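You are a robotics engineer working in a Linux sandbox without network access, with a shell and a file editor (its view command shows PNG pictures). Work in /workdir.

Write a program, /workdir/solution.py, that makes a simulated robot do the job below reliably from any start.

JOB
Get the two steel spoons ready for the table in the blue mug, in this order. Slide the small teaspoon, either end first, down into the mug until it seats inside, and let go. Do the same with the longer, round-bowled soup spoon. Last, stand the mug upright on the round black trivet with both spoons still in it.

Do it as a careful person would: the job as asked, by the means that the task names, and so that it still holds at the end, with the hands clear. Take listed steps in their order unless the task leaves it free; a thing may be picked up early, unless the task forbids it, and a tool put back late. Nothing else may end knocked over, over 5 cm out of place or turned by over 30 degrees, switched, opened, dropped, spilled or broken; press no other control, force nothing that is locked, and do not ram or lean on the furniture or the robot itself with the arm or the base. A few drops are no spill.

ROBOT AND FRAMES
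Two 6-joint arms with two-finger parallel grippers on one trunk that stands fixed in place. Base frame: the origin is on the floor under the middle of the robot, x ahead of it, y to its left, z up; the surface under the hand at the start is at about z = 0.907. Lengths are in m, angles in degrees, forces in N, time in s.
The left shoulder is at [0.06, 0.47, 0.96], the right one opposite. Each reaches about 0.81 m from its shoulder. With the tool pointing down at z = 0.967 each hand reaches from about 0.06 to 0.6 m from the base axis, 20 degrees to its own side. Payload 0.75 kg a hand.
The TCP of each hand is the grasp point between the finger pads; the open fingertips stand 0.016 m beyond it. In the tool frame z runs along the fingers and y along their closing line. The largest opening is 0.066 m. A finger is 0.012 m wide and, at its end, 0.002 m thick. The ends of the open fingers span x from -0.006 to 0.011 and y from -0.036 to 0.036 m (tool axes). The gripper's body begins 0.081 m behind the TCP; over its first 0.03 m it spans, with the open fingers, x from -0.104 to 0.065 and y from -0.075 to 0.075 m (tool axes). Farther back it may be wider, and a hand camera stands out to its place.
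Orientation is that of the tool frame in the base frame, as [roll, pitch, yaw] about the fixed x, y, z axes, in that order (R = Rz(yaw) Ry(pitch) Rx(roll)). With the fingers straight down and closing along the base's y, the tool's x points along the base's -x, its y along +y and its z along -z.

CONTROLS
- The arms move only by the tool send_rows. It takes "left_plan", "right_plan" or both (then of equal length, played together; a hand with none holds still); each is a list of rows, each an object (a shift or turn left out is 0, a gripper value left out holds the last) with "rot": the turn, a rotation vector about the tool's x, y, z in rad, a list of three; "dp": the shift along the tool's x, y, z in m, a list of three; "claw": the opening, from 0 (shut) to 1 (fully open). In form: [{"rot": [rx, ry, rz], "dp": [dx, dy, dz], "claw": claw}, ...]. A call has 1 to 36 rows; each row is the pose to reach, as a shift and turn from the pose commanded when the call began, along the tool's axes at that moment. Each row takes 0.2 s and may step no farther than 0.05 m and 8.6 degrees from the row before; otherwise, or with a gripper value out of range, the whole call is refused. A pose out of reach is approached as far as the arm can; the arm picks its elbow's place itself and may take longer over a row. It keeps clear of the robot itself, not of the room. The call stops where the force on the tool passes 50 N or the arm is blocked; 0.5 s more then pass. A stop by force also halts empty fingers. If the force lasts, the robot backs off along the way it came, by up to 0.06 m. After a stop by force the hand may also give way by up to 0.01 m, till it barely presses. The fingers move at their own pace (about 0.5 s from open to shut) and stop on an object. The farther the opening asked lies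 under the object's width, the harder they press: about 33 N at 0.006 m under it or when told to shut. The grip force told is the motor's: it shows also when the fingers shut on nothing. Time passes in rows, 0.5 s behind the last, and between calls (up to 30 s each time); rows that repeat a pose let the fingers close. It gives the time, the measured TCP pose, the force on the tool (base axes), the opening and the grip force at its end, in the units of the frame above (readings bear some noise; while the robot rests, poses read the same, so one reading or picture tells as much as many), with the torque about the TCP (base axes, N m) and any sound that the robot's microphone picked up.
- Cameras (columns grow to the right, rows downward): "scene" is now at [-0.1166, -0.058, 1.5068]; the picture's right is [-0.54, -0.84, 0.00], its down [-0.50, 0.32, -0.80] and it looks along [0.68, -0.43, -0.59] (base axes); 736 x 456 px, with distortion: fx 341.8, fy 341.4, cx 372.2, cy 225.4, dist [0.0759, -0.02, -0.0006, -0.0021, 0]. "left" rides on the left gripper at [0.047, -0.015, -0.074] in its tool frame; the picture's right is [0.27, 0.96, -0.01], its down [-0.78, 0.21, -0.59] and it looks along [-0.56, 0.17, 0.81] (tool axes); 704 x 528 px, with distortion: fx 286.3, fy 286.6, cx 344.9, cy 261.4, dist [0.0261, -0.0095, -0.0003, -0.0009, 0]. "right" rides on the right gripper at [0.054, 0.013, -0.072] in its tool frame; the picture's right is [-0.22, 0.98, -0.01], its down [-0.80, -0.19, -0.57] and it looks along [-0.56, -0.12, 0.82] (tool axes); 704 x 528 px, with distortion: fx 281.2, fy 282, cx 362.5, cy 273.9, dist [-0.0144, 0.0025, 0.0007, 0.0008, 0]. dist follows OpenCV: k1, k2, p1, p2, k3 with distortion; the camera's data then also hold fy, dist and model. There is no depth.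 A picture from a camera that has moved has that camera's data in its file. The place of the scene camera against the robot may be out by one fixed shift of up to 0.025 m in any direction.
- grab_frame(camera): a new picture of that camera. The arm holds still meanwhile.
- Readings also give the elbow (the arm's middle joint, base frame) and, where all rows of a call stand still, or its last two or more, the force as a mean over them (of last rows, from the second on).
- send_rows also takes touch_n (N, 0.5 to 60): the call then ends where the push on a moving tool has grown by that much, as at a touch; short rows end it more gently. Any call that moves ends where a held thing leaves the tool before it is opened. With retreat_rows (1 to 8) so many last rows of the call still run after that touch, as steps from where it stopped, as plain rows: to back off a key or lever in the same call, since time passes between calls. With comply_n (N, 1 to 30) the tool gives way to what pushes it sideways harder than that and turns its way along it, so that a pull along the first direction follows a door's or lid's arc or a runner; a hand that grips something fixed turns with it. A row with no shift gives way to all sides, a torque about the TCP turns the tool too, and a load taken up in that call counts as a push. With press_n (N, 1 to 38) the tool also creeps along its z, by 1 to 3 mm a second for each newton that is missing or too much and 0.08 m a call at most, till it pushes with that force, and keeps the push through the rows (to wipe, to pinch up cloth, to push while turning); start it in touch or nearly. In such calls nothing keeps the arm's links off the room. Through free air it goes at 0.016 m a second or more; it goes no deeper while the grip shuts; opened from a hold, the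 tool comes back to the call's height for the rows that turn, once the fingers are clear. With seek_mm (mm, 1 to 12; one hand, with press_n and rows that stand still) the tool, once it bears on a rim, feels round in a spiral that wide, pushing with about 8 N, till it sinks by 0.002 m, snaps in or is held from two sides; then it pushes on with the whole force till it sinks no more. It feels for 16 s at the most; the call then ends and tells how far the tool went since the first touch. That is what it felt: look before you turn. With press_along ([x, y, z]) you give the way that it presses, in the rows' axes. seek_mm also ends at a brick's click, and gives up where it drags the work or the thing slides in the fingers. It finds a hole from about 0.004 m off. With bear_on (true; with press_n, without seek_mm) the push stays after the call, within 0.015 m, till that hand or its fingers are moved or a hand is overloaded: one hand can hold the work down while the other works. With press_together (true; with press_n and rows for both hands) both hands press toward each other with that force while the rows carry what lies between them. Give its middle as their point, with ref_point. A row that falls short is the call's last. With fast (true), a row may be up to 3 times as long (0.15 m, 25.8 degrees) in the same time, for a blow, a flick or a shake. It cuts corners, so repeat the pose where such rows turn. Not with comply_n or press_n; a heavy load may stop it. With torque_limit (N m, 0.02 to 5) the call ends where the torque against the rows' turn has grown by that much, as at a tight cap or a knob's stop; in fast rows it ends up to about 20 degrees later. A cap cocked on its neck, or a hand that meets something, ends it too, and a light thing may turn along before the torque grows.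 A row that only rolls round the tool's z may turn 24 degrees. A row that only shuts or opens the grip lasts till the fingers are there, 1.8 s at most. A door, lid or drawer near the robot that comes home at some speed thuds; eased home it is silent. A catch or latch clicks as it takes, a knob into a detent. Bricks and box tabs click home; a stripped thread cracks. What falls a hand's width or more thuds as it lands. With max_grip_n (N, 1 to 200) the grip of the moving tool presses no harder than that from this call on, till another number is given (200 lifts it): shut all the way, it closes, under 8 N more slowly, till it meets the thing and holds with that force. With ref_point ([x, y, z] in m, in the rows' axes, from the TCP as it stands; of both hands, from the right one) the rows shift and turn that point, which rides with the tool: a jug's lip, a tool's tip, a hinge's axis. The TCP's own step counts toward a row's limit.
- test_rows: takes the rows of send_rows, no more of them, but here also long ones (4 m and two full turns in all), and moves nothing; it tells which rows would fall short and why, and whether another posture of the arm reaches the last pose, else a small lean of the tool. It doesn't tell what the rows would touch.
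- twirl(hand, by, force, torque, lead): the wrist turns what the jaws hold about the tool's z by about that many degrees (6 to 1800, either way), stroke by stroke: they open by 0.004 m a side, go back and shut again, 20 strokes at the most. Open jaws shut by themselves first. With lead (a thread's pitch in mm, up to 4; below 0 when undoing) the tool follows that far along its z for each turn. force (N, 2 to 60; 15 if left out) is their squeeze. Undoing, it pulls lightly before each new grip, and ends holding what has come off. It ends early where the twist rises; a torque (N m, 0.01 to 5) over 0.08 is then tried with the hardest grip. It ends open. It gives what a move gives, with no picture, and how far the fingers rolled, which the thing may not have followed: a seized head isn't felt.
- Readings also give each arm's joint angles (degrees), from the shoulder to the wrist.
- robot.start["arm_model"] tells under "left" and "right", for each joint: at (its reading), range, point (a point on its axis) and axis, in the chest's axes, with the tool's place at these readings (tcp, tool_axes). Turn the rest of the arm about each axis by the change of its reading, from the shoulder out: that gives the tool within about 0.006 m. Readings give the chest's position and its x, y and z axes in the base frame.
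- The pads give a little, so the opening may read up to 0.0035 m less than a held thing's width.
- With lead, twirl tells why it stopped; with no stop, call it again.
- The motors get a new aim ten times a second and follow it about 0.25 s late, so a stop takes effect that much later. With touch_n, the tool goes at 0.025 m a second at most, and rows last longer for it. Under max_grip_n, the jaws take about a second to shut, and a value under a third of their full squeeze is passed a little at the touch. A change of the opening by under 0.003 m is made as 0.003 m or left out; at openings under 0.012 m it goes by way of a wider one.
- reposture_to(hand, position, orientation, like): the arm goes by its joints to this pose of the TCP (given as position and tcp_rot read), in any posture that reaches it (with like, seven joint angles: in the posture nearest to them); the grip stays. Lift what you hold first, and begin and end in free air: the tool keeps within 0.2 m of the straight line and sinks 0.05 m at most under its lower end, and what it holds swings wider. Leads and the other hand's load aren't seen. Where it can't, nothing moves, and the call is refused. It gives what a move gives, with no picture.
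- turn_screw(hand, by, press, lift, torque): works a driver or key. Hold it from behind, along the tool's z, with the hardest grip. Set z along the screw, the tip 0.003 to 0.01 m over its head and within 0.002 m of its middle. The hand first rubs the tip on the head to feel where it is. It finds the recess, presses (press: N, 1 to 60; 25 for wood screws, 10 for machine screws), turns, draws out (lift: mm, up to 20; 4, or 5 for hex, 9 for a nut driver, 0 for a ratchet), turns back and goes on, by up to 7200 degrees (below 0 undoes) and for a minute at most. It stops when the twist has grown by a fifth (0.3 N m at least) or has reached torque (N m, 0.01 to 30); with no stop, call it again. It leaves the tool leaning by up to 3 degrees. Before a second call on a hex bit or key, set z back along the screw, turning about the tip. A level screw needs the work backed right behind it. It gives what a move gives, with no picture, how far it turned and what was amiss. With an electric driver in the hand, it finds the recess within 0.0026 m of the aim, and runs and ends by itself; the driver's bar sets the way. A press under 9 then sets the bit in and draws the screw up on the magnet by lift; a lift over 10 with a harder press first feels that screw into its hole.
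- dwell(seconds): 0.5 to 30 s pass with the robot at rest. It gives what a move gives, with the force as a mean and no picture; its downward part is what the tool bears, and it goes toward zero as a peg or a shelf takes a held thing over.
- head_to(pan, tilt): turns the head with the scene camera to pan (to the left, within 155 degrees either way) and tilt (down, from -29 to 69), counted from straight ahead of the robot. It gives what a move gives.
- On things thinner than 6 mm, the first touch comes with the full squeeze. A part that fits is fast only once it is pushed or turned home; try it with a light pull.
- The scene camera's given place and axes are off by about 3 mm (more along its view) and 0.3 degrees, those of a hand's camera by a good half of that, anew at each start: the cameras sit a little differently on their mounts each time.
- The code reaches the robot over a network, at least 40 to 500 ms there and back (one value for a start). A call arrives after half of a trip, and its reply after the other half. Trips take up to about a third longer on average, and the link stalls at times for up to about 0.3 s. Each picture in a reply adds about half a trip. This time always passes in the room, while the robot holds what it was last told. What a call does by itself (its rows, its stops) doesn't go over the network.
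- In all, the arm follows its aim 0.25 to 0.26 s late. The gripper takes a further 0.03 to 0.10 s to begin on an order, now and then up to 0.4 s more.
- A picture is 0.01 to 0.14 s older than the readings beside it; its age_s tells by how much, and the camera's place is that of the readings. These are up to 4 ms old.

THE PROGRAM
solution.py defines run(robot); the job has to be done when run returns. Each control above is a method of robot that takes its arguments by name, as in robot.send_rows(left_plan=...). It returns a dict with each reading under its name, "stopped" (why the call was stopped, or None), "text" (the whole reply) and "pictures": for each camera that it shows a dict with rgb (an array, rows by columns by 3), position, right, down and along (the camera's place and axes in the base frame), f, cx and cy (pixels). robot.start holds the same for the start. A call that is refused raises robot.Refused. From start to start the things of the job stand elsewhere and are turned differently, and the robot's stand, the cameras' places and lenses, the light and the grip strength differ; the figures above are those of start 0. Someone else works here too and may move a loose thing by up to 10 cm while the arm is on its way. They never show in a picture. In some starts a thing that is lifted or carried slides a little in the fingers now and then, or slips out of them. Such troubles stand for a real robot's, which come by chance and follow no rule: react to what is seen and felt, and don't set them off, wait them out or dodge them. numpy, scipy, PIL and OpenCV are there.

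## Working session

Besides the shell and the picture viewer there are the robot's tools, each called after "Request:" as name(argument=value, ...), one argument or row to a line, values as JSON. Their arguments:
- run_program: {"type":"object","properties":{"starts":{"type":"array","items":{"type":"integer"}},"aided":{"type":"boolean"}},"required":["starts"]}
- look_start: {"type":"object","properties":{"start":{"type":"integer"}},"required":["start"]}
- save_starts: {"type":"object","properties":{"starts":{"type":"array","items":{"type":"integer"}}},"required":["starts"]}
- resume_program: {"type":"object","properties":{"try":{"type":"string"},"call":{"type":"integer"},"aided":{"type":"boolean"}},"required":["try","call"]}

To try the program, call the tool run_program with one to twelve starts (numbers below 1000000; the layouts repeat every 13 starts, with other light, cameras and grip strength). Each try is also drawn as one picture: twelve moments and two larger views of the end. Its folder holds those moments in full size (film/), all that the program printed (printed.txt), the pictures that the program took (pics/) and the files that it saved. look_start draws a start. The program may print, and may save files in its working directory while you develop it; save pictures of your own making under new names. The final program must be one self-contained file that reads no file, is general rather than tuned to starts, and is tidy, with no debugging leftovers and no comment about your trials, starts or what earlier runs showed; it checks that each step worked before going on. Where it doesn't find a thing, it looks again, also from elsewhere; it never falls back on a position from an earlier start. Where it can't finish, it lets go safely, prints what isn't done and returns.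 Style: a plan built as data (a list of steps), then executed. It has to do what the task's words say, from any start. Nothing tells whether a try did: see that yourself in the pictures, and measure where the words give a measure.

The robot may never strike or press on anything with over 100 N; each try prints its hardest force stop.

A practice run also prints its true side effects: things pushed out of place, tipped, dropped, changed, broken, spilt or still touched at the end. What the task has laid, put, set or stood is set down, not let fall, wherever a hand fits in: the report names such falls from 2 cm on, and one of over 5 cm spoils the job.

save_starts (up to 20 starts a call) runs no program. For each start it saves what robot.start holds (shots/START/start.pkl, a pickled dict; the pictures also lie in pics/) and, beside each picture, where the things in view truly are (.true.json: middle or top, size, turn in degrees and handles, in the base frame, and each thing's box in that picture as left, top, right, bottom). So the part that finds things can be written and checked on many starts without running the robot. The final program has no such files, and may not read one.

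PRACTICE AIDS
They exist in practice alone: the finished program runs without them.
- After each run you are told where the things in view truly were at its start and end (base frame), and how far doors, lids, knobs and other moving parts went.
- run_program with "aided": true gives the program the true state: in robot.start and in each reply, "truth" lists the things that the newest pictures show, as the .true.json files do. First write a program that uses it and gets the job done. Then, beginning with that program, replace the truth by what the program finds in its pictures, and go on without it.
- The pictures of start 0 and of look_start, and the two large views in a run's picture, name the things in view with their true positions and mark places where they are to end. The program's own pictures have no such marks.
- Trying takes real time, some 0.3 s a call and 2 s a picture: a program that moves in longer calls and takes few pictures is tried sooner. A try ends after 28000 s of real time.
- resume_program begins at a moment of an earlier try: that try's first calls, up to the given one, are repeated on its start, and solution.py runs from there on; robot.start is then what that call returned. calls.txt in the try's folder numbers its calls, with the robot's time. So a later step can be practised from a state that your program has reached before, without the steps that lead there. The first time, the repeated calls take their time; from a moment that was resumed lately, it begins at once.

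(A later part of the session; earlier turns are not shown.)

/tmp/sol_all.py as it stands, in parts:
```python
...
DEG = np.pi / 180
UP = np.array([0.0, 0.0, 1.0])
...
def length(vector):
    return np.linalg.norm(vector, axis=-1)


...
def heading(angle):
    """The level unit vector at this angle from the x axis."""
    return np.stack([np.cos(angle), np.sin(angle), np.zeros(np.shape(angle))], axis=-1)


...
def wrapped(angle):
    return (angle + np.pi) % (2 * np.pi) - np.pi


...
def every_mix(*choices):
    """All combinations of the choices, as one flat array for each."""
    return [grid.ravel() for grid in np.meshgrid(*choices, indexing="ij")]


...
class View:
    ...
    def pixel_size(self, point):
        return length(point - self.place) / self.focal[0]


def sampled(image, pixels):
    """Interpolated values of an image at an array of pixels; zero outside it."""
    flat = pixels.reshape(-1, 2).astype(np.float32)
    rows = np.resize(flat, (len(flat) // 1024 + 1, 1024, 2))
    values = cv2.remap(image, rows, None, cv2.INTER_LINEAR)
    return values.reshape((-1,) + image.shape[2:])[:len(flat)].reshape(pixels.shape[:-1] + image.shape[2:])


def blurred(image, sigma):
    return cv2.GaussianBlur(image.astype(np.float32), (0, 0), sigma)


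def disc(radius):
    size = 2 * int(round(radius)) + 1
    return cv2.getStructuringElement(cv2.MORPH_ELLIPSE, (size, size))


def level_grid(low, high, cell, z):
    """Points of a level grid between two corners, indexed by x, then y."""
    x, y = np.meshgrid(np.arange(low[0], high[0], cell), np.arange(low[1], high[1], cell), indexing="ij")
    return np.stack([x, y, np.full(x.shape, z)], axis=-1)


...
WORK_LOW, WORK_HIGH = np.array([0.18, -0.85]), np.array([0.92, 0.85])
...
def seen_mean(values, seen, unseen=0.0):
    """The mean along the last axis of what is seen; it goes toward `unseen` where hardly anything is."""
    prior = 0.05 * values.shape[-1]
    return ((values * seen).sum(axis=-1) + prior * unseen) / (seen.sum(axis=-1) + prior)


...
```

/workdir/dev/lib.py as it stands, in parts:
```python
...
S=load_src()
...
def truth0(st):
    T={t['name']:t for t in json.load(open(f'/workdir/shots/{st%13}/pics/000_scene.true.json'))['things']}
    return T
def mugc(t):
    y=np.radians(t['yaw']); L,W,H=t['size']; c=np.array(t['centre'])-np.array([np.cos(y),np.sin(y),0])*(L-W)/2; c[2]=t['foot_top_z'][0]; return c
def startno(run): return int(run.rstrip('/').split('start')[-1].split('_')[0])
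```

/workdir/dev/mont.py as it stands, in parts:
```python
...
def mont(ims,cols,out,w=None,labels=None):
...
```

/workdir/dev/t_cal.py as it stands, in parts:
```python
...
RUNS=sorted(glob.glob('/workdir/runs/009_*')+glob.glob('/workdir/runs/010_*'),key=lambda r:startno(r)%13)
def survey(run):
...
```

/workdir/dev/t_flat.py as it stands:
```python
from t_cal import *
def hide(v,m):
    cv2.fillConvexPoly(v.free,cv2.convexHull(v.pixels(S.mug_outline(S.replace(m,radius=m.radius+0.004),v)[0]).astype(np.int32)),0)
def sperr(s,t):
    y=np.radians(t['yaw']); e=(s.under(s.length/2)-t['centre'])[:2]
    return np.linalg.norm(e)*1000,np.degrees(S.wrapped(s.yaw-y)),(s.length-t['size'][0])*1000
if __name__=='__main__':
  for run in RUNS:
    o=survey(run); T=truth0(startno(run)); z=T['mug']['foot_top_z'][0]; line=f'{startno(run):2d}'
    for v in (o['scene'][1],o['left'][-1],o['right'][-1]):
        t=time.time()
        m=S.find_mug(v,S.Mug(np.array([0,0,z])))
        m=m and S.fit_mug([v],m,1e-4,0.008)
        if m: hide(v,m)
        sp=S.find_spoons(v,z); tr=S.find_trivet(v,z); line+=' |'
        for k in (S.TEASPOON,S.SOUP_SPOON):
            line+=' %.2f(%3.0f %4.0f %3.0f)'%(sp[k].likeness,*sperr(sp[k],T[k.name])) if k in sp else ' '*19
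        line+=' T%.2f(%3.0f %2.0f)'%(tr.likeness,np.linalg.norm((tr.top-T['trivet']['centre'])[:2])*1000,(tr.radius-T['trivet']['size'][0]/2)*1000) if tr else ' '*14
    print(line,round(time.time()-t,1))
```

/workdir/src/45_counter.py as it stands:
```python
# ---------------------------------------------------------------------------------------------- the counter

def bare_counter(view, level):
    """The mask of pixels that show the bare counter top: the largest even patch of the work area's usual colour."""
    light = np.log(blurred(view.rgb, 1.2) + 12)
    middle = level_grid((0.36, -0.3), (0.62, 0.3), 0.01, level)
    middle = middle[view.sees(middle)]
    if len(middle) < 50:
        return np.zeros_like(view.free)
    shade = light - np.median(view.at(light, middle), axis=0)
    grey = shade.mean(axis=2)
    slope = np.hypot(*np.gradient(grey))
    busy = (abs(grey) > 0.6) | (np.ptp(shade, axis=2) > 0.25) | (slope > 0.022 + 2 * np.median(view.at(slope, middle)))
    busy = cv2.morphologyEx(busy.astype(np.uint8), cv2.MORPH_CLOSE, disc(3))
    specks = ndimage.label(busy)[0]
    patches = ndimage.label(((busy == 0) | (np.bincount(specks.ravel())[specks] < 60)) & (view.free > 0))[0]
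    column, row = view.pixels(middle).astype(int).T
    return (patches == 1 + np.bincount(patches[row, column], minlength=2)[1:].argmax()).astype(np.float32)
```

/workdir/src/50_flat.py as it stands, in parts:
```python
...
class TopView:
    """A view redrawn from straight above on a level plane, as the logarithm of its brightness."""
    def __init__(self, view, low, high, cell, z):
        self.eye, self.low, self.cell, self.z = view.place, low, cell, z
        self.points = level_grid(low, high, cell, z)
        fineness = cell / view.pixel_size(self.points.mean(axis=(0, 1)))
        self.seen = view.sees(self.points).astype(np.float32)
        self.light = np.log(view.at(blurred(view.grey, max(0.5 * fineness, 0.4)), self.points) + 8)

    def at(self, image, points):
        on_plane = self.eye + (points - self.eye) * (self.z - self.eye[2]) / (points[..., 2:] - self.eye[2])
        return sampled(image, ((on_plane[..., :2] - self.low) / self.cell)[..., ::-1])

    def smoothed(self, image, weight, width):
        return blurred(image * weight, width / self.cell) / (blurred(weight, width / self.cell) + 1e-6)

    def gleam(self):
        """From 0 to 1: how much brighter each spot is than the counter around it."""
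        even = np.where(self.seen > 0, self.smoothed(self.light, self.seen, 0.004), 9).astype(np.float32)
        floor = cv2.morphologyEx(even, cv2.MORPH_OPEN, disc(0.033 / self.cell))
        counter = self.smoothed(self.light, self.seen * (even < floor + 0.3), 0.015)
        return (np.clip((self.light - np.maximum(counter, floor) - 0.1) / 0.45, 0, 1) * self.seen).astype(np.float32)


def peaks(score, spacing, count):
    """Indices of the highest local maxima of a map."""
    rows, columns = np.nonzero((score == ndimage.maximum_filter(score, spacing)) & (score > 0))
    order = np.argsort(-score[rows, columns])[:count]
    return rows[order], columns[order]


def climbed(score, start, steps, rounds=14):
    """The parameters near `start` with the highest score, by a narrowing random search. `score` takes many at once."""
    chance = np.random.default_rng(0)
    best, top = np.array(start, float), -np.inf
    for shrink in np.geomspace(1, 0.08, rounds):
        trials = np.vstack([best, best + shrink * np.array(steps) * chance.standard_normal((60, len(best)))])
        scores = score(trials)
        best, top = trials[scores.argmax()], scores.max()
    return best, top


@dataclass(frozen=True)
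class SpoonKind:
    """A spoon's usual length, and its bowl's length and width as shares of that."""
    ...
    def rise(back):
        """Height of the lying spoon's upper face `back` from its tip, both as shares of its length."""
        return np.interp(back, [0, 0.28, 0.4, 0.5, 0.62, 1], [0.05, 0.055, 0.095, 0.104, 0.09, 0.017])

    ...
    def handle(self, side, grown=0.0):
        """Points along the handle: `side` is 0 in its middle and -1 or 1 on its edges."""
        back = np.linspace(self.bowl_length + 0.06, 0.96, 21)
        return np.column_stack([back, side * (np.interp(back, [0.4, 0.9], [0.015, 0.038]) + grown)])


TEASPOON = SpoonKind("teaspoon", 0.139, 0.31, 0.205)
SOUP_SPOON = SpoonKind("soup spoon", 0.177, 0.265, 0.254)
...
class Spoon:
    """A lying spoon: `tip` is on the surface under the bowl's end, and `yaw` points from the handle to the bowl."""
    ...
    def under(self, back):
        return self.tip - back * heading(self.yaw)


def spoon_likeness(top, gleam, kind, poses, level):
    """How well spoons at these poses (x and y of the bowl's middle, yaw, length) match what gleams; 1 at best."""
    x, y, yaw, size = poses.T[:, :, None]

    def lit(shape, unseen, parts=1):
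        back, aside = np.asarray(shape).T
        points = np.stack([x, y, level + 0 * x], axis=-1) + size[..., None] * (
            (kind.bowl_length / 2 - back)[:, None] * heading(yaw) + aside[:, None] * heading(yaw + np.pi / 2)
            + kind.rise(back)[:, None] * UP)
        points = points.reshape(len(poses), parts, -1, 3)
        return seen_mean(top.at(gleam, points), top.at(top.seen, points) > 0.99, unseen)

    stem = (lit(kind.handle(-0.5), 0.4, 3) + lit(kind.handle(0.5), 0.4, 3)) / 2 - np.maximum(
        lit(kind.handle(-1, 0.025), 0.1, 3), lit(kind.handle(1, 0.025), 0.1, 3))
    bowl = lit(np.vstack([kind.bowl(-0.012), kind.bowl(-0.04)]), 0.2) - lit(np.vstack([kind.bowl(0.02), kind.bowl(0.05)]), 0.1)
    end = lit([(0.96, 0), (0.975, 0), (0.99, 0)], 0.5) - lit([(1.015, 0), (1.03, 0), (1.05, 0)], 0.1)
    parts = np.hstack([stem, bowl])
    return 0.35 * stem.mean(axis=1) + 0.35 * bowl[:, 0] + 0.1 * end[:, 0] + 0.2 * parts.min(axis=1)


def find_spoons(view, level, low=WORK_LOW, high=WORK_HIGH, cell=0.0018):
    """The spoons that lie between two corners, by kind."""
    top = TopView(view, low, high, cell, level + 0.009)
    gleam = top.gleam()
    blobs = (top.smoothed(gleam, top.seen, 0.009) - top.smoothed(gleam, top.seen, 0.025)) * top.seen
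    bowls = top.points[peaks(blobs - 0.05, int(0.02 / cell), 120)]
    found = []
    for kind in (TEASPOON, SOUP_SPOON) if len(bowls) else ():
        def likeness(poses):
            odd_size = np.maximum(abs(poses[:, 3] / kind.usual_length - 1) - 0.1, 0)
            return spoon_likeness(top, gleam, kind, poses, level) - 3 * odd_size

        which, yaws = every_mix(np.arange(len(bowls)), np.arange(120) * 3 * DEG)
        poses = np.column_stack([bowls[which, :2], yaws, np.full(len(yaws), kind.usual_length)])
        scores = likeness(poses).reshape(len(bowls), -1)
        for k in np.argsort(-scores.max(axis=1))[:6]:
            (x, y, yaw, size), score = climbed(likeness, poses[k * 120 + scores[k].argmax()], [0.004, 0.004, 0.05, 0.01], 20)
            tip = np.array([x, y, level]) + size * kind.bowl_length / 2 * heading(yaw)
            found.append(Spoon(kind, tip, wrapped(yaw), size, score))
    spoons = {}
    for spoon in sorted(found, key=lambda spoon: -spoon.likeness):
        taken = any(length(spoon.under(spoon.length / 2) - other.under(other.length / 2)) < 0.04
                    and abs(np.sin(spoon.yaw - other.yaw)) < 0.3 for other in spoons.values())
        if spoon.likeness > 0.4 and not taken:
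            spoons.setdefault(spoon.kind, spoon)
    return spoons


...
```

View /workdir/dev/m.png

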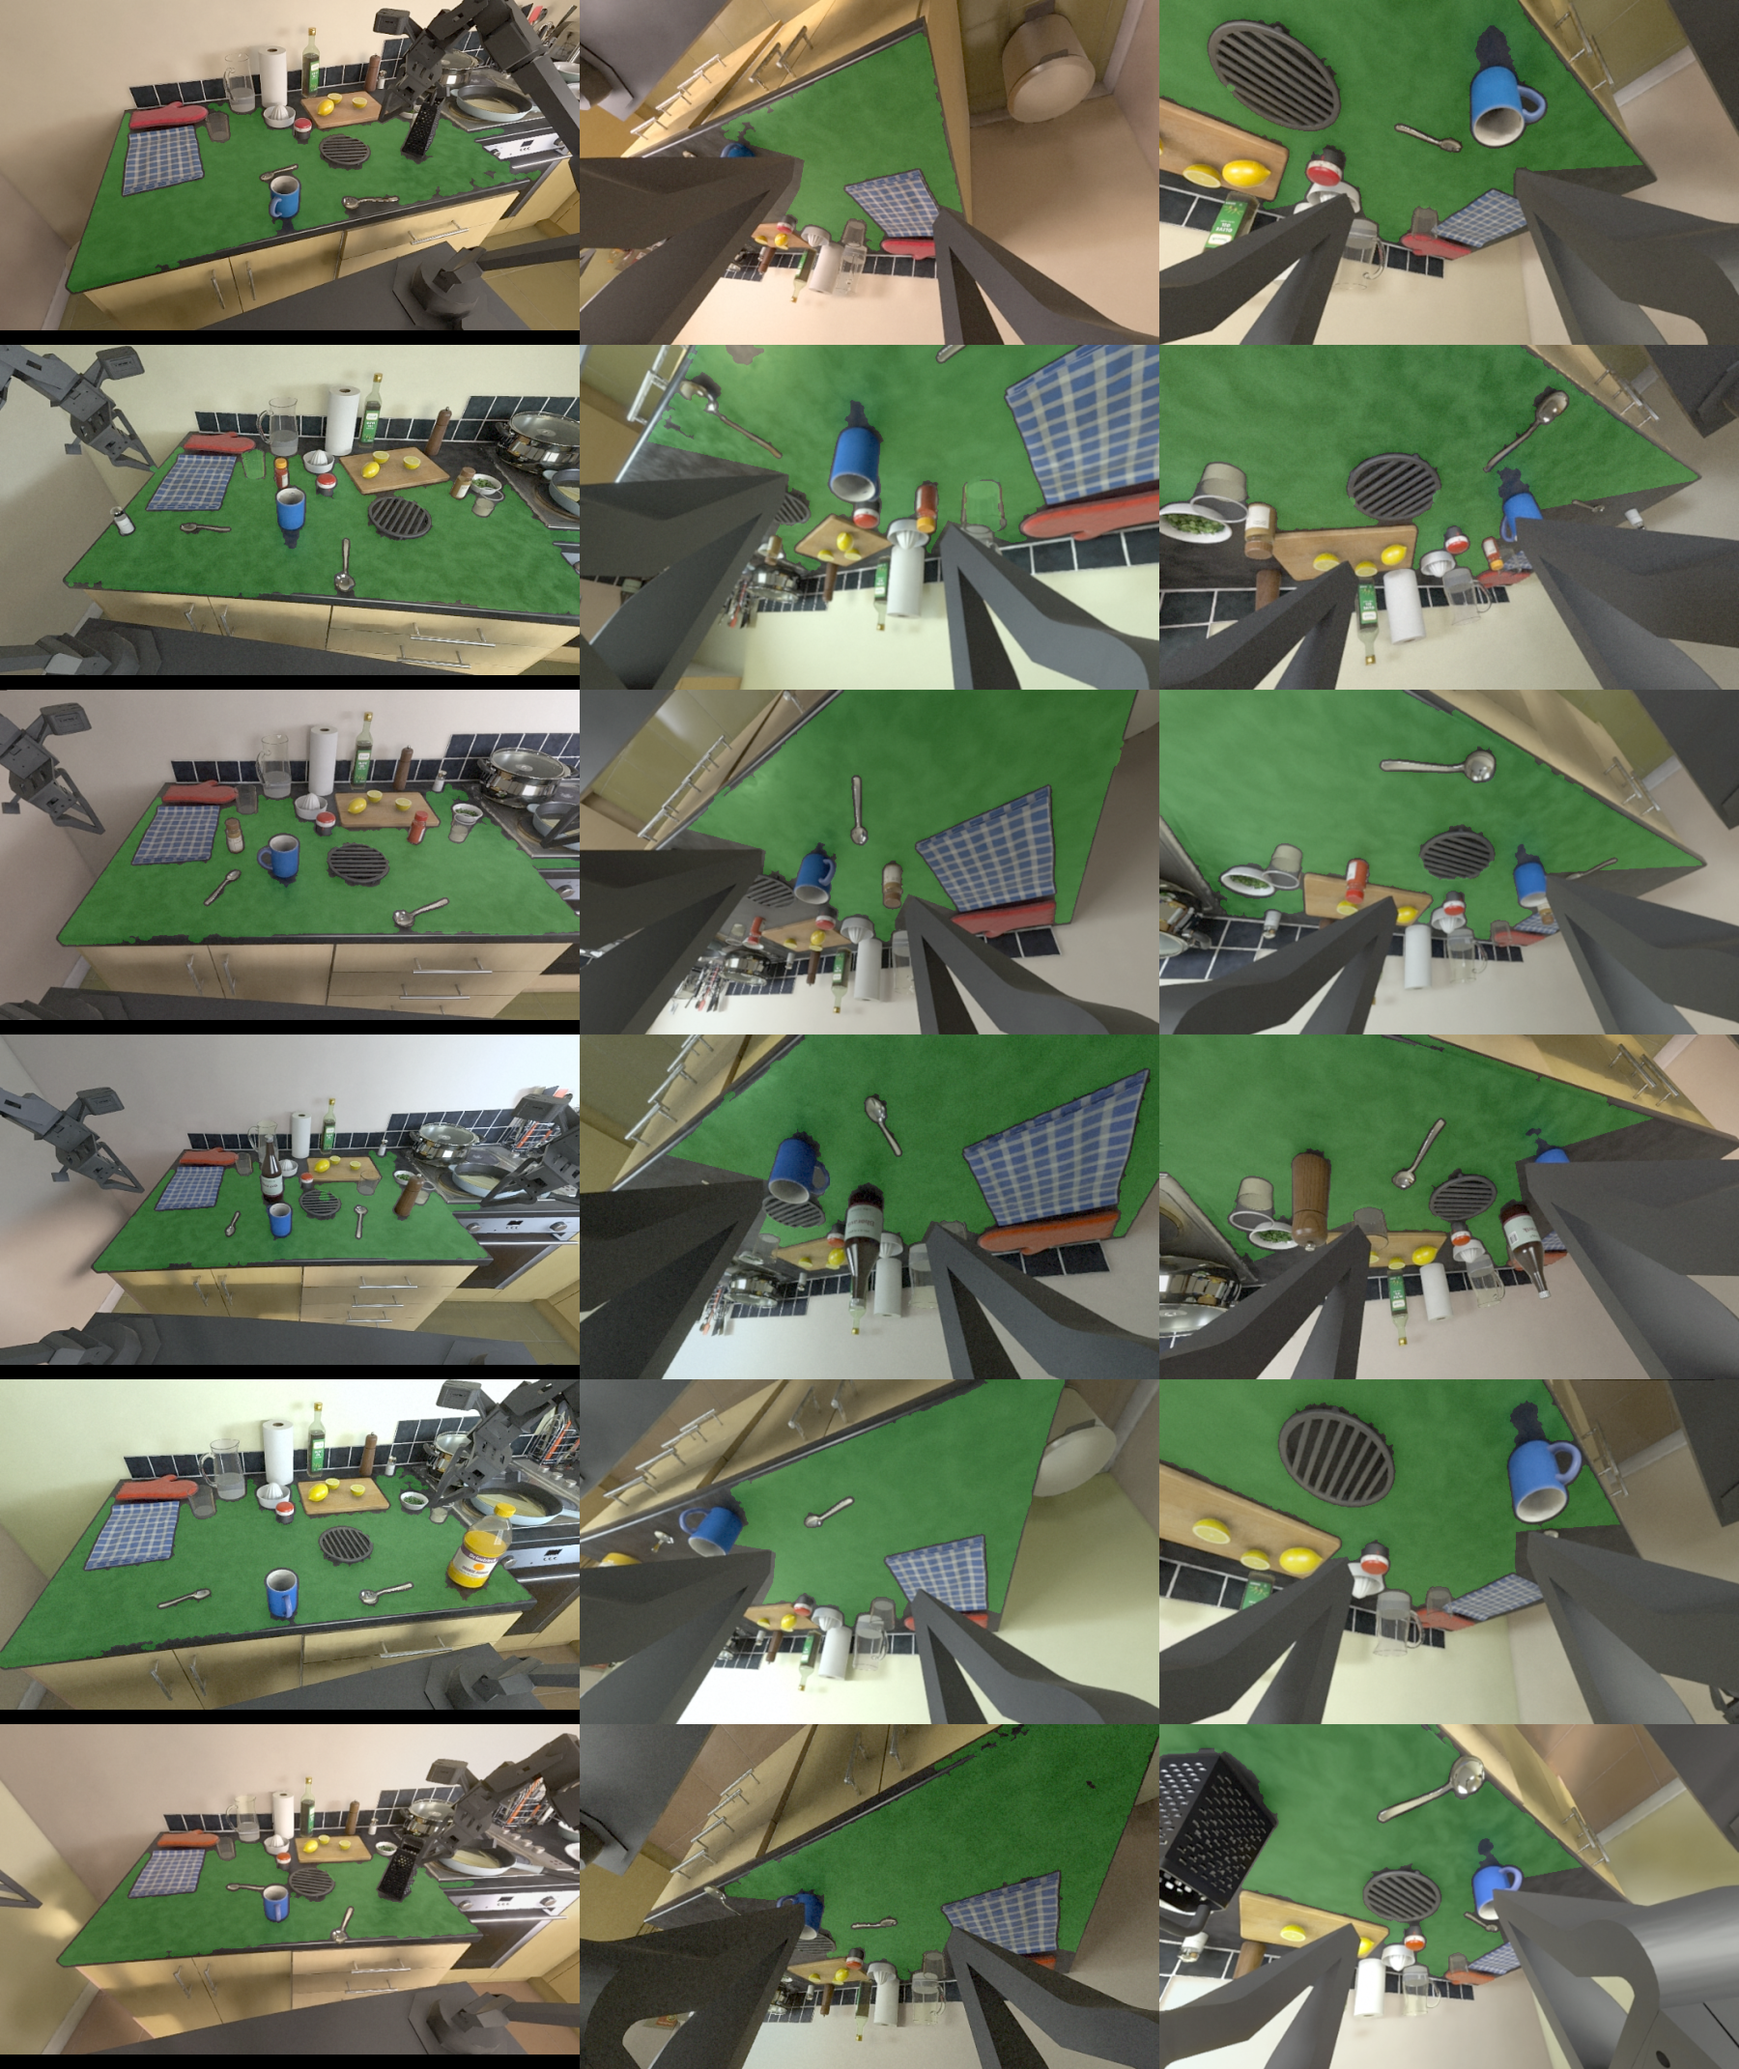

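```bash
cd /workdir && cat >> src/45_counter.py <<'E'
class Counter:
    """The counter's level and front edge, and the room that the other things on it take up."""

    LOW, HIGH, CELL, TALLEST = np.array([0.1, -1.0]), np.array([1.05, 1.0]), 0.01, 0.32

    def __init__(self, views, level, movable):
        """Carve the room above the counter wherever the views see bare counter through it.

        `movable` lists the places and radii of the job's own things, which are left out.
        """
        self.level = level
        ground = level_grid(self.LOW, self.HIGH, self.CELL, level)
        rises = np.arange(0, 0.5, self.CELL)
        room = ground[:, :, None] + (rises[rises < self.TALLEST, None] + 0.005) * UP
        bare, seen = 0, 0
        for view in views:
            pixels = view.pixels(room)
            bare, seen = bare + sampled(bare_counter(view, level), pixels), seen + sampled(view.free, pixels)
        empty = bare > np.maximum(0.25 * seen, 0.5)
        facing = abs(ground[0, :, 1]) < 0.4
        self.front = np.median(ground[empty[:, facing, 0].argmax(axis=0), 0, 0])
        heights = np.cumprod(~empty, axis=2).sum(axis=2) * self.CELL
        heights[(heights < 0.035) | (ground[..., 0] < self.front + 0.025)] = 0
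        for place, radius in movable:
            heights[length((ground - place)[..., :2]) < radius] = 0
        self.distances = (ndimage.distance_transform_edt(rises >= heights[..., None]) - 0.5) * self.CELL

    def clutter_gap(self, points):
        cells = (points - np.r_[self.LOW, self.level]) / self.CELL
        return ndimage.map_coordinates(self.distances, np.moveaxis(cells, -1, 0), order=1, mode="nearest")


E
python3 - <<'E'
import re
p='/workdir/src/50_flat.py'; s=open(p).read()
s=s.replace('''    top = TopView(view, low, high, cell, level + 0.009)
    gleam = top.gleam()
    blobs = (top.smoothed(gleam, top.seen, 0.009) - top.smoothed(gleam, top.seen, 0.025)) * top.seen
    bowls = top.points[peaks(blobs - 0.05, int(0.02 / cell), 120)]
''','''    top = TopView(view, low, high, cell, level + 0.009)
    bare = view.at(bare_counter(view, level), top.points)
    top.seen *= cv2.morphologyEx(bare, cv2.MORPH_CLOSE, disc(0.042 / cell)) > 0.5
    gleam = top.gleam()
    blobs = (top.smoothed(gleam, top.seen, 0.009) - top.smoothed(gleam, top.seen, 0.025)) * top.seen
    bowls = top.points[peaks((blobs - 0.05) * (blurred(bare, 0.04 / cell) > 0.25), int(0.02 / cell), 60)]
''')
open(p,'w').write(s)
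E
cat > dev/t_cnt.py <<'E'
from t_cal import *
ims=[]
for run in RUNS:
    o=survey(run); T=truth0(startno(run)); z=T['mug']['foot_top_z'][0]
    t=time.time()
    c=S.Counter(o['left']+o['right']+o['scene'][1:],z,[(mugc(T['mug']),0.1),(np.array(T['trivet']['centre']),0.115)])
    h=(c.distances<0).sum(axis=2)
    im=cv2.resize(cv2.applyColorMap((h*8).clip(0,255).astype(np.uint8),cv2.COLORMAP_INFERNO),None,fx=3,fy=3,interpolation=cv2.INTER_NEAREST)
    for n,th in T.items():
        if 'centre' in th and 'size' in th and max(th['size'][:2])<0.25:
            p=(np.array(th['centre'][:2])-c.LOW)*300
            cv2.circle(im,(int(p[1]),int(p[0])),int(max(th['size'][:2])*150),(0,255,0),1)
    ims.append(im[::-1,::-1].copy()); print(startno(run),round(c.front,3),round(time.time()-t,1),end='; ')
mont(ims,3,'/workdir/dev/m.png',500)
E
cd dev && python3 t_cnt.py; python3 t_flat.py
```

```text
13 0.31 2.0; 1 0.26 1.8; 2 0.31 1.9; 16 0.33 2.1; 4 0.3 2.0; 5 0.36 2.0; 6 0.34 1.9; 7 0.34 1.9; 8 0.29 2.0; 9 0.28 1.9; 10 0.3 2.0; 11 0.29 1.9; 12 0.34 1.9; 13 | 0.62(  9   -4  -5) 0.57( 14   -4  -6) T0.71(  7 -1) | 0.47(418   -9  -7)                                  | 0.66( 12   -2  -1) 0.44(478  144  19) T0.73( 12 -1) 2.0
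 1 | 0.78( 22   -3  -2) 0.50(139 -167  -9) T0.78( 22 -1) | 0.50(106 -176   1) 0.48(523   60 -23) T0.42( 18 -1) | 0.50(900   19  -1) 0.74( 16   -5 -16) T0.73(  9 -1) 1.8
 2 | 0.84( 18    4   1) 0.80( 22   -3  -9) T0.72( 19  2) | 0.92(  4   -0   3) 0.46(723  122 -19) T0.57(  8  2) | 0.46(690 -169  10) 0.92(  2   -3   1) T0.73(  6 -1) 2.0
16 | 0.75( 23   -1  -3) 0.89( 22   -1   5) T0.65( 28 -2) | 0.91(  3    2  -6) 0.46(706  -90  -1) T0.66( 10 -2) |                    0.89(  9    3   2) T0.63( 16 -2) 1.9
 4 | 0.77( 15    4  -2) 0.80( 12   -3  -4) T0.76( 11  2) | 0.87(  6    3   2) 0.49(714 -177  19)               | 0.45(468  -67  24) 0.41(504   91  -5) T0.74(  3  2) 1.5
 5 | 0.48(432 -116 -15) 0.48(121  166 -18) T0.68( 15 -1) | 0.49(408   73 -13) 0.46(688   71 -10) T0.38(  9 -4) | 0.47(425 -124  -8) 0.50(118 -120   8) T0.67( 15 -4) 2.0
 6 | 0.74( 16    2   1) 0.64( 19   -4  -4) T0.77( 16 -0) | 0.70(  0    4  -3) 0.40(614  108  20) T0.79(  6 -0) | 0.42(248  -13  16) 0.86(  6   -2   8) T0.74(  9 -0) 1.8
 7 | 0.61( 11   -4  -5) 0.41(612   91  14) T0.72( 11  1) | 0.87(  2   -0  -1) 0.42(656  143  -2) T0.49(  2  1) |                    0.92(  4   -2   3) T0.70(  5  1) 1.7
 8 | 0.68( 19   -5  12) 0.75( 20   -4  -7) T0.66( 21 -1) | 0.50(218  128  12) 0.59(  0   -8  -2) T0.60(  7 -1) | 0.58(421  165   3) 0.93(  7   -0   8) T0.68(  4  2) 1.8
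 9 | 0.93( 19    2   5) 0.42(714   97  -9) T0.75( 18 -1) | 0.76(  7   -3 -11) 0.40(120 -168 -19) T0.54(  8 -1) | 0.80( 10    5  -3) 0.50(130  154  -3) T0.72(  7  2) 1.9
10 | 0.46( 64  156  -7) 0.64( 23    4  -4) T0.67( 19 -1) | 0.63(  7    4  -5) 0.46(379 -133  26) T0.37( 12 -4) |                    0.92(  3    0  -4) T0.70(  9 -1) 1.9
11 | 0.84( 12   -2  -5) 0.74( 17    0   4) T0.76( 12  0) | 0.71(  4    4 -10) 0.48(703  -83 -31)               | 0.76(  4   -5  -8) 0.84(  5    3  -3) T0.78(  4  0) 1.8
12 | 0.49(690   96  15) 0.70( 23    5  -3) T0.71( 22 -1) | 0.68(  8   -1  -2) 0.46(801  -90  20) T0.74(  7 -1) | 0.43( 32 -151  -7) 0.90(  6    3  -7) T0.66(  6 -1) 1.9
```

View /workdir/dev/m.png

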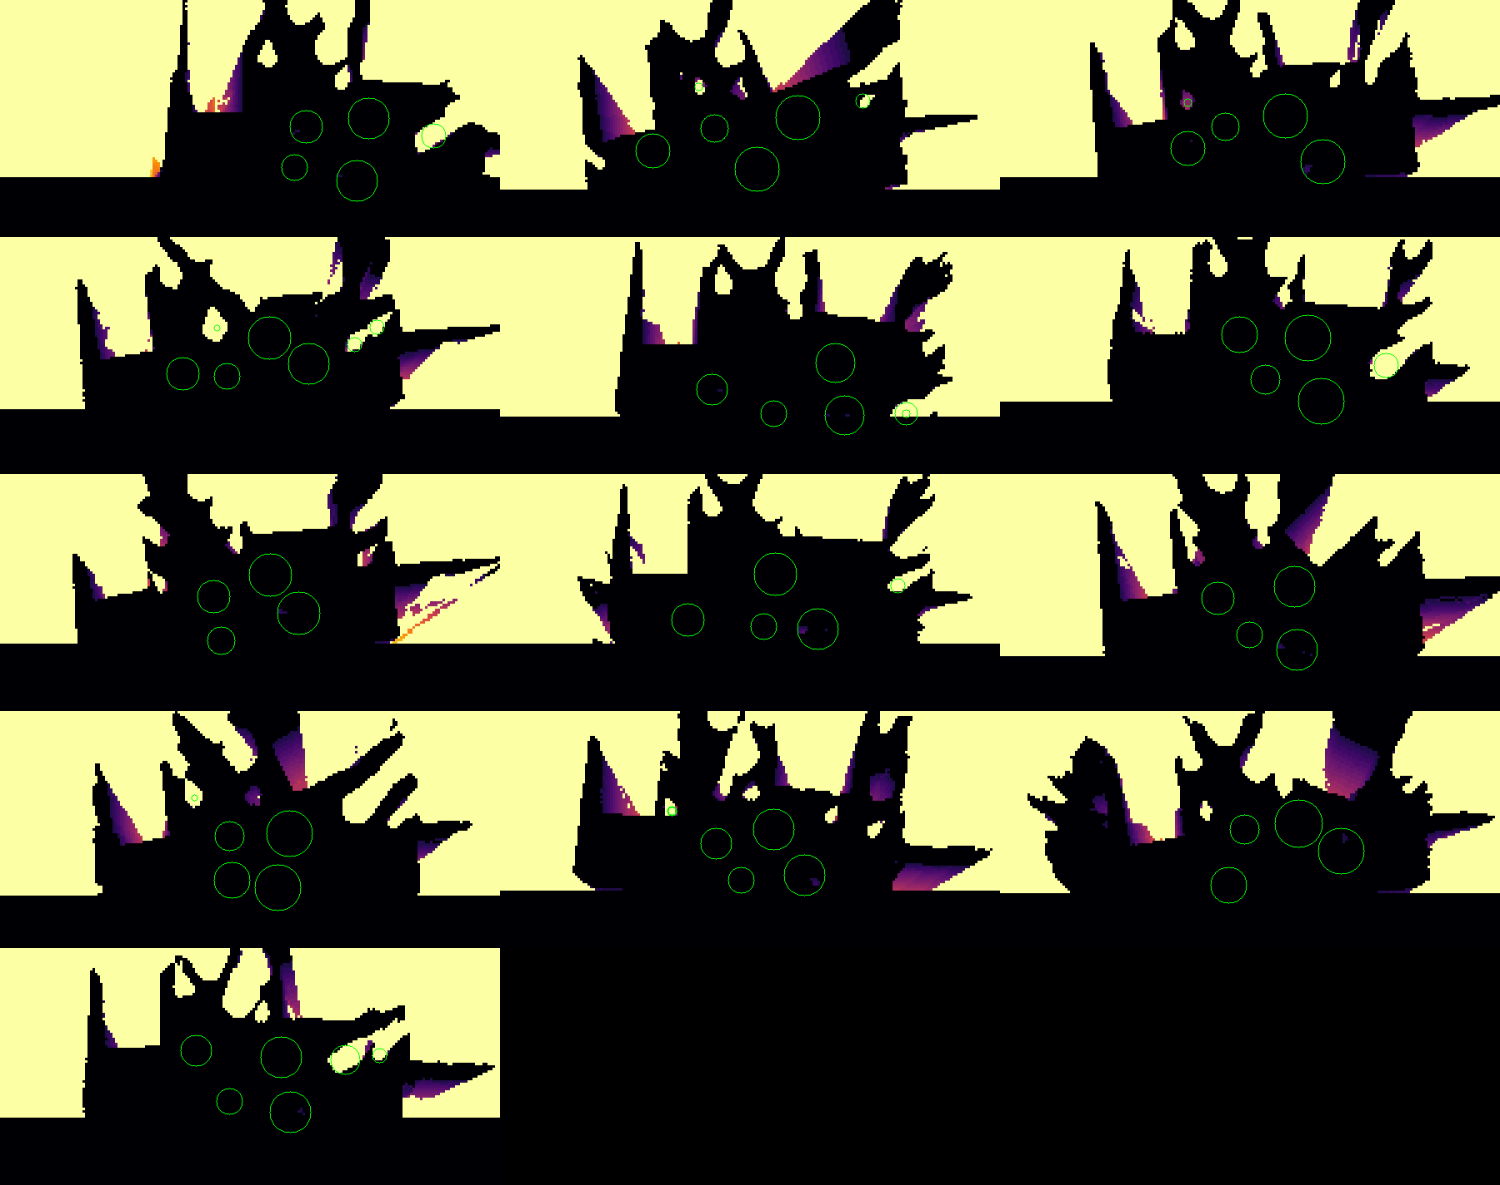

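```bash
cd /workdir/dev && cat > t_gl.py <<'E'
from t_cal import *
R={startno(r):r for r in RUNS}
ims=[]
for st,cam,name in [(1,'scene','soup spoon'),(5,'left','teaspoon'),(5,'scene','soup spoon'),(5,'right','soup spoon'),(12,'scene','teaspoon'),(7,'scene','soup spoon'),(9,'scene','soup spoon'),(13,'scene','soup spoon'),(13,'right','teaspoon'),(7,'scene','teaspoon'),(2,'left','teaspoon'),(2,'right','soup spoon')]:
    o=survey(R[st]); T=truth0(st); z=T['mug']['foot_top_z'][0]; v=o[cam][-1]
    top=S.TopView(v,S.WORK_LOW,S.WORK_HIGH,0.0018,z+0.009)
    bare=v.at(S.bare_counter(v,z),top.points); top.seen*=cv2.morphologyEx(bare,cv2.MORPH_CLOSE,S.disc(0.042/0.0018))>0.5
    g=top.gleam(); i,j=((np.array(T[name]['centre'][:2])-S.WORK_LOW)/0.0018).astype(int)
    sl=np.s_[max(i-70,0):i+70,j-70:j+70]
    ims+=[((top.light[sl]-2.8)*90).clip(0,255).astype(np.uint8),np.dstack([g[sl]*255+(1-top.seen[sl])*120,g[sl]*255,g[sl]*255]).astype(np.uint8)]
mont(ims,6,'m.png',250)
E
python3 t_gl.py
```

```text
(no output)
```

View /workdir/dev/m.png

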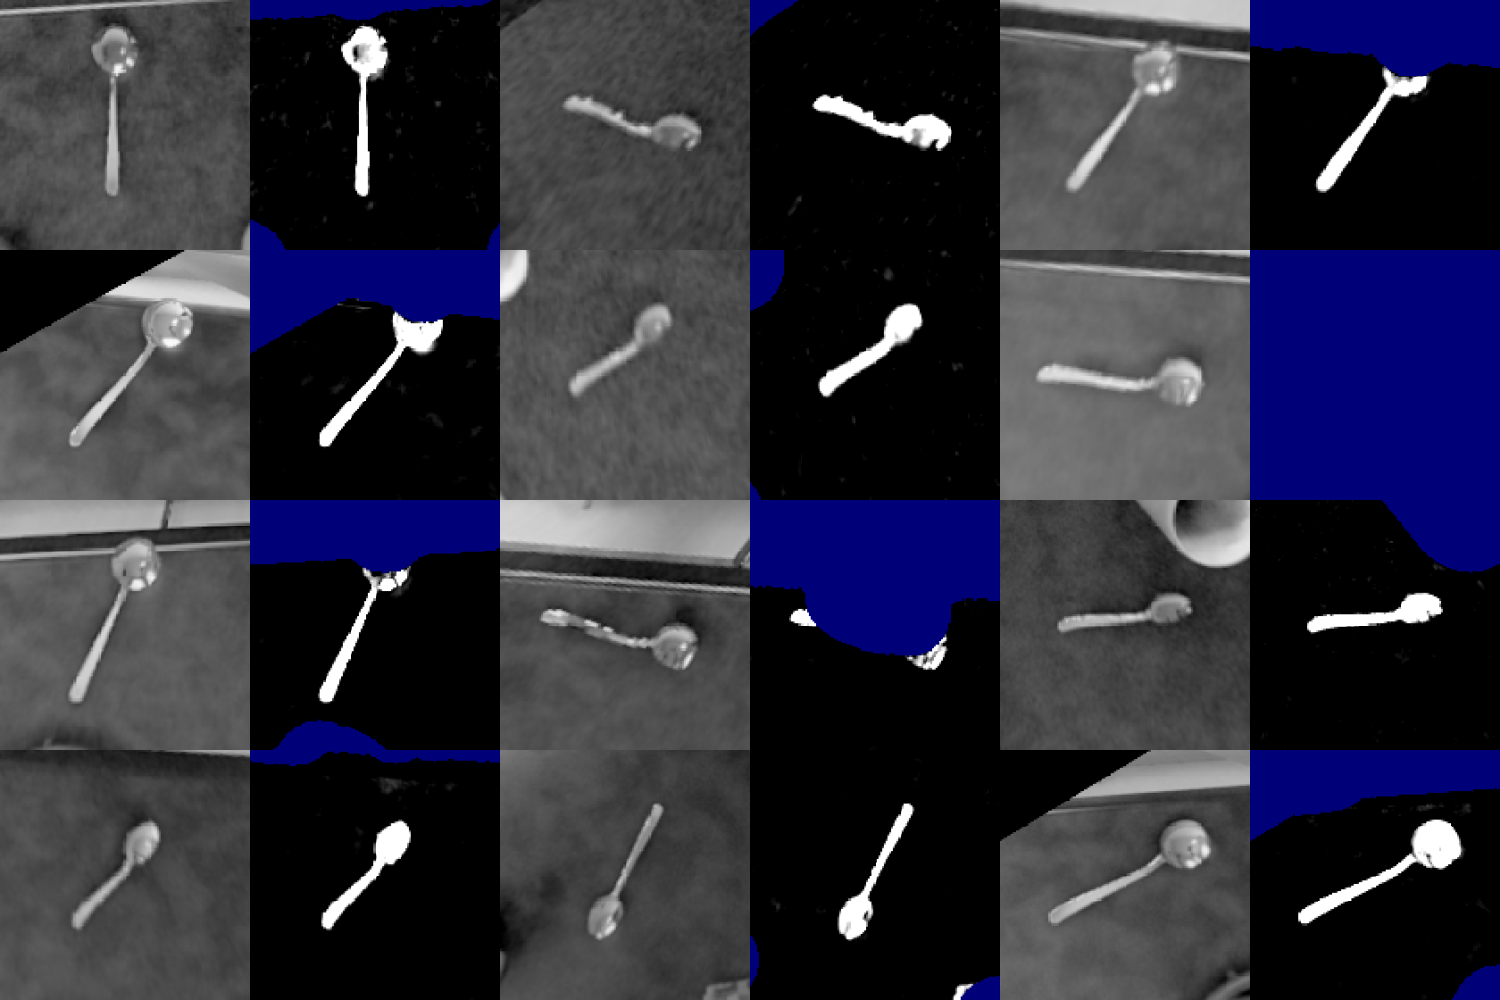

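```bash
cd /workdir/dev && python3 -c "
import cv2; i=cv2.imread('m1.png'); cv2.imwrite('m.png',cv2.resize(i,None,fx=0.62,fy=0.62,interpolation=cv2.INTER_AREA))"
```

```text
(no output)
```

View /workdir/dev/m.png

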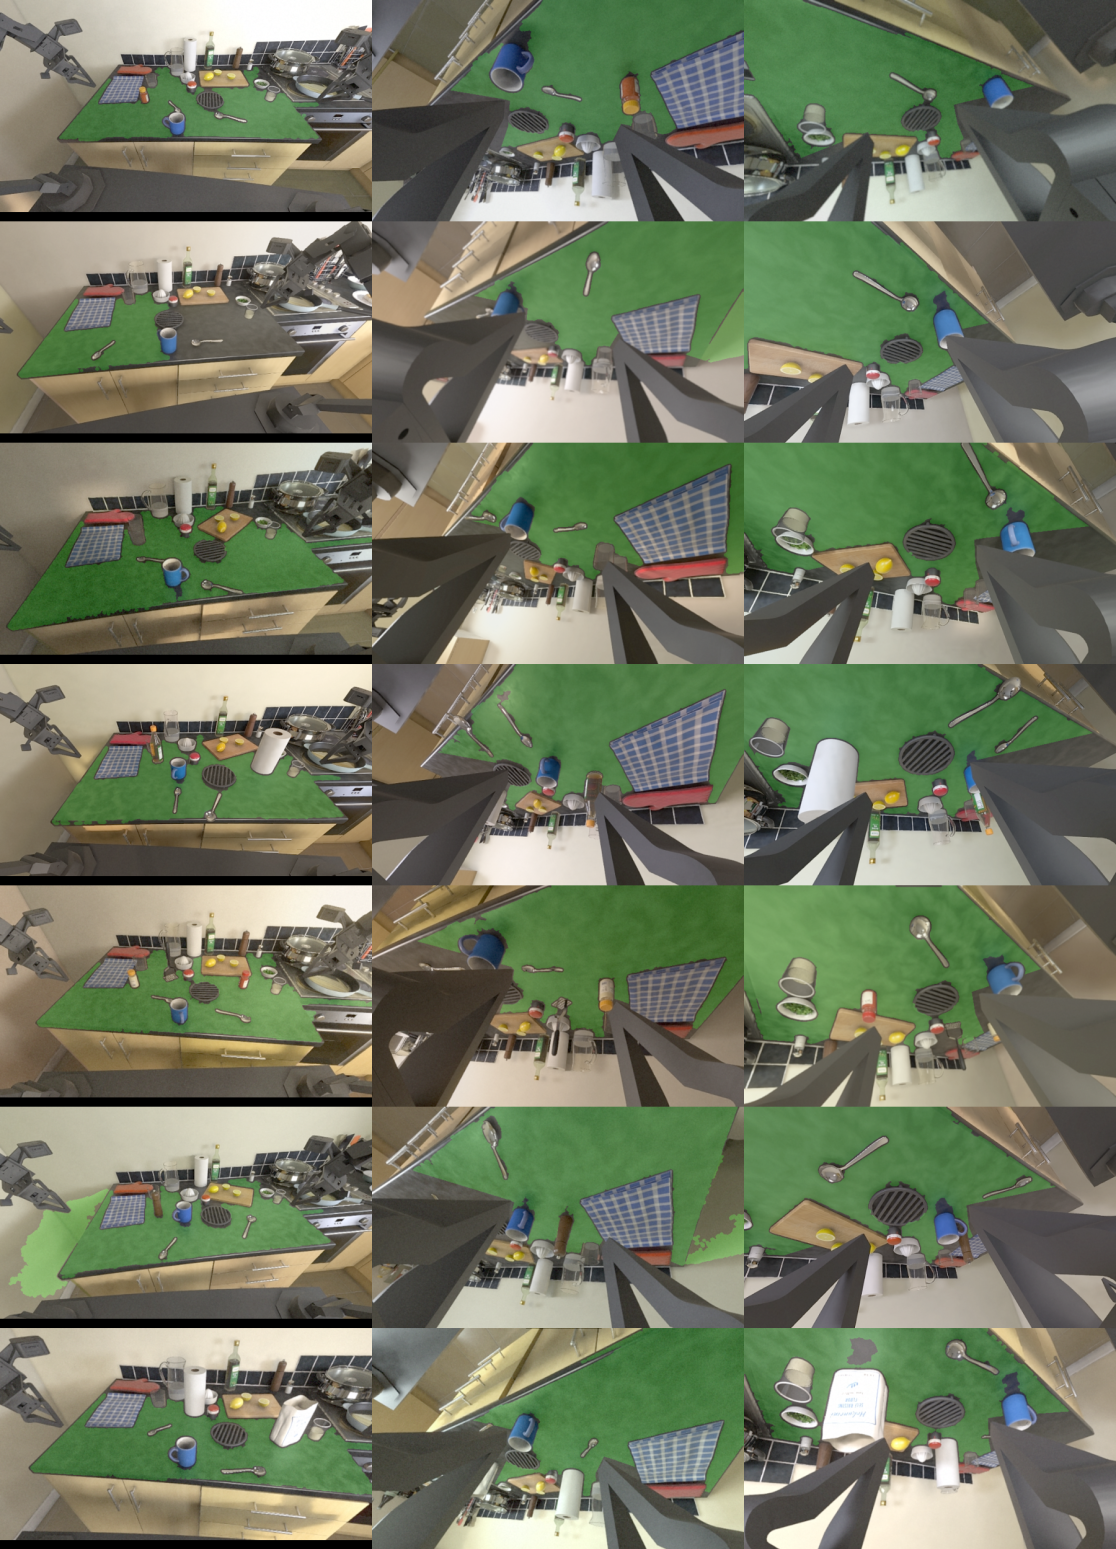

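```bash
cd /workdir && python3 - <<'E'
p='/workdir/src/45_counter.py'; s=open(p).read()
s=s.replace('''    return (patches == 1 + np.bincount(patches[row, column], minlength=2)[1:].argmax()).astype(np.float32)
''','''    common = np.nonzero(np.bincount(patches[row, column]) > 0.04 * len(middle))[0]
    return np.isin(patches, common[common > 0]).astype(np.float32)
''').replace("the largest even patch of the work area's usual colour","wide, even patches of the work area's usual colour")
open(p,'w').write(s)
p='/workdir/src/50_flat.py'; s=open(p).read()
a=s.index('    def gleam(self):'); b=s.index('def peaks')
s=s[:a]+'''    def gleam(self):
        """From 0 to 1: how much brighter each spot is than the counter around it."""
        even = np.where(self.seen > 0, self.smoothed(self.light, self.seen, 0.004), 9).astype(np.float32)
        floor = cv2.morphologyEx(even, cv2.MORPH_OPEN, disc(0.033 / self.cell))
        counter = self.smoothed(self.light, self.seen * (even < floor + 0.3), 0.015)
        excess = ((np.exp(self.light - np.maximum(counter, floor)) - 1.1) * self.seen).astype(np.float32)
        return np.clip(excess / np.clip(0.7 * cv2.dilate(excess, disc(2 * self.grain / self.cell)), 0.5, 2), 0, 1)


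'''+s[b:]
s=s.replace('''        fineness = cell / view.pixel_size(self.points.mean(axis=(0, 1)))
''','''        self.grain = max(view.pixel_size(self.points.mean(axis=(0, 1))), cell)
''').replace("view.at(blurred(view.grey, max(0.5 * fineness, 0.4)), self.points)","view.at(blurred(view.grey, 0.5), self.points)")
a=s.index('def spoon_likeness'); b=s.index('@dataclass\nclass Trivet')
s=s[:a]+'''class SpoonFinder:
    """Matches the shape of a lying spoon to what gleams on the counter between two corners of a view.

    A pose is the x and y of the bowl's middle, the yaw and the length.
    """

    def __init__(self, view, level, low, high, cell):
        self.view, self.level = view, level
        self.top = TopView(view, low, high, cell, level + 0.009)
        self.gleam = self.top.gleam()

    def points(self, kind, poses, shape):
        x, y, yaw, size = poses.T[:, :, None]
        back, aside = np.asarray(shape).T
        return np.stack([x, y, np.full(x.shape, self.level)], axis=-1) + size[..., None] * (
            (kind.bowl_length / 2 - back)[:, None] * heading(yaw) + aside[:, None] * heading(yaw + np.pi / 2)
            + kind.rise(back)[:, None] * UP)

    def likeness(self, kind, poses, slack=0.0):
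        """How well spoons at these poses match, to within `slack`; 1 at best."""
        top, margin = self.top, (0.001 + 1.5 * self.top.grain + slack) / kind.usual_length
        inside, outside = cv2.dilate(self.gleam, disc(slack / top.cell)), self.gleam

        def lit(image, shape, parts=1):
            points = self.points(kind, poses, shape).reshape(len(poses), parts, -1, 3)
            return seen_mean(top.at(image, points), top.at(top.seen, points) > 0.99, 0.4 if image is inside else 0.1)

        stem = (lit(inside, kind.handle(-0.5), 3) + lit(inside, kind.handle(0.5), 3)) / 2 - np.maximum(
            lit(outside, kind.handle(-1, margin), 3), lit(outside, kind.handle(1, margin), 3))
        bowl = (lit(inside, np.vstack([kind.bowl(-0.012), kind.bowl(-0.04)]))
                - lit(outside, np.vstack([kind.bowl(0.6 * margin), kind.bowl(margin + 0.02)])))
        end = (lit(inside, [(1 - margin * k, 0) for k in (0.3, 0.8, 1.5)])
               - lit(outside, [(1 + margin * k, 0) for k in (0.3, 0.8, 1.5)]))
        odd_size = np.maximum(abs(poses[:, 3] / kind.usual_length - 1) - 0.1, 0)
        return (0.35 * stem.mean(axis=1) + 0.35 * bowl[:, 0] + 0.1 * end[:, 0]
                + 0.2 * np.hstack([stem, bowl]).min(axis=1) - 3 * odd_size)

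    def fitted(self, kind, pose, size_step=0.008):
        (x, y, yaw, size), likeness = climbed(lambda poses: self.likeness(kind, poses), pose, [0.004, 0.004, 0.05, size_step])
        return Spoon(kind, np.array([x, y, self.level]) + size * kind.bowl_length / 2 * heading(yaw), wrapped(yaw), size, likeness)

    def candidates(self):
        """Everything that may be a spoon and has bare counter beside its handle."""
        top = self.top
        bare = self.view.at(bare_counter(self.view, self.level), top.points)
        blobs = (top.smoothed(self.gleam, top.seen, 0.011) - top.smoothed(self.gleam, top.seen, 0.028) - 0.05) * top.seen
        bowls = top.points[peaks(blobs * (blurred(bare, 0.04 / top.cell) > 0.25), int(0.02 / top.cell), 40)]
        which, yaws = every_mix(np.arange(len(bowls)), np.arange(120) * 3 * DEG)
        found = []
        for kind in (TEASPOON, SOUP_SPOON) if len(bowls) else ():
            poses = np.column_stack([bowls[which, :2], yaws, np.full(len(yaws), kind.usual_length)])
            beside = top.at(bare, self.points(kind, poses, np.vstack([kind.handle(-1, 0.13), kind.handle(1, 0.13)])))
            scores = (self.likeness(kind, poses, 0.005) * (beside.mean(axis=1) > 0.35)).reshape(len(bowls), -1)
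            found += [self.fitted(kind, poses[k * 120 + scores[k].argmax()])
                      for k in np.argsort(-scores.max(axis=1))[:4] if scores[k].max() > 0.35]
        return found


def find_spoons(views, level):
    """The likeliest lying spoon of each kind that the views show."""
    found = [spoon for view in views for spoon in SpoonFinder(view, level, WORK_LOW, WORK_HIGH, 0.0018).candidates()]
    spoons = {}
    for spoon in sorted(found, key=lambda spoon: -spoon.likeness):
        taken = any(length(spoon.middle - other.middle) < 0.05 and abs(np.sin(spoon.yaw - other.yaw)) < 0.35
                    for other in spoons.values())
        if spoon.likeness > 0.45 and not taken:
            spoons.setdefault(spoon.kind, spoon)
    return spoons


'''+s[b:]
s=s.replace('''        return self.tip - back * heading(self.yaw)
''','''        return self.tip - back * heading(self.yaw)

    @property
    def middle(self):
        return self.under(self.length / 2)
''').replace("rounds=14","rounds=20")
open(p,'w').write(s)
E
sed -i 's/S.find_spoons(v,z)/S.find_spoons([v],z)/' dev/t_flat.py; cd dev; python3 t_flat.py | sed 's/T0[^)]*)//g'
```

```text
13 | 0.73(  9   -4  -8) 0.53(  9   -5  -9)  |                                                     | 0.74( 11   -4  -6)                     1.8
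 1 | 0.76( 22   -3  -6) 0.81( 17    1  -8)  |                                        |                    0.66( 16   -5 -19)  1.8
 2 | 0.80( 18    4   1) 0.68( 22   -3  -9)  | 0.81(  3    0   3)                     | 0.49(996   35   8) 0.82(  2   -3   0)  1.8
16 | 0.82( 23   -2  -8) 0.81( 22   -0   4)  | 0.84(  3    3  -7)                     |                    0.81(  9    3   0)  1.7
 4 | 0.78( 15    4  -4) 0.69( 11   -3  -5)  | 0.77(  6    2   1)                                  |                                        1.7
 5 | 0.75( 13   -4  -5) 0.80( 10   -1 -11)  | 0.55( 11   -5 -20)                     | 0.76( 13   -3   2) 0.66(  3   -6 -13)  1.8
 6 | 0.82( 16    3  -7) 0.70( 19   -4  -9)  | 0.73(  1    5  -8)                     | 0.50(580   52 -11) 0.81(  6   -2   6)  1.8
 7 | 0.79( 11   -4  -8) 0.72(  5   -4 -10)  | 0.85(  4   -1  -5)                     | 0.50(448  120  17) 0.80(  5   -3   1)  1.7
 8 | 0.76( 19   -3  -4) 0.72( 19   -4  -4)  | 0.64(  4   -4  -7)                     | 0.58(385 -173   3) 0.85(  8    0   4)  1.8
 9 | 0.83( 19    1   3) 0.78( 19   -1 -11)  | 0.64(  8   -2 -12)                     | 0.77( 12    5 -10) 0.75(  1   -5  -5)  1.8
10 | 0.71( 19    3   5) 0.59( 22    4  -8)  | 0.60(  7    4  -5)                     |                    0.86(  3    0  -3)  1.9
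11 | 0.80( 12   -3  -9) 0.69( 16   -0   4)  | 0.65(  5    4 -13)                                  | 0.73(  4   -5  -9) 0.76(  4    3  -2)  1.7
12 | 0.59( 26   -3  -4) 0.66( 23    5  -6)  | 0.73(  7   -2  -5)                     |                    0.79(  6    3  -6)  1.9
```

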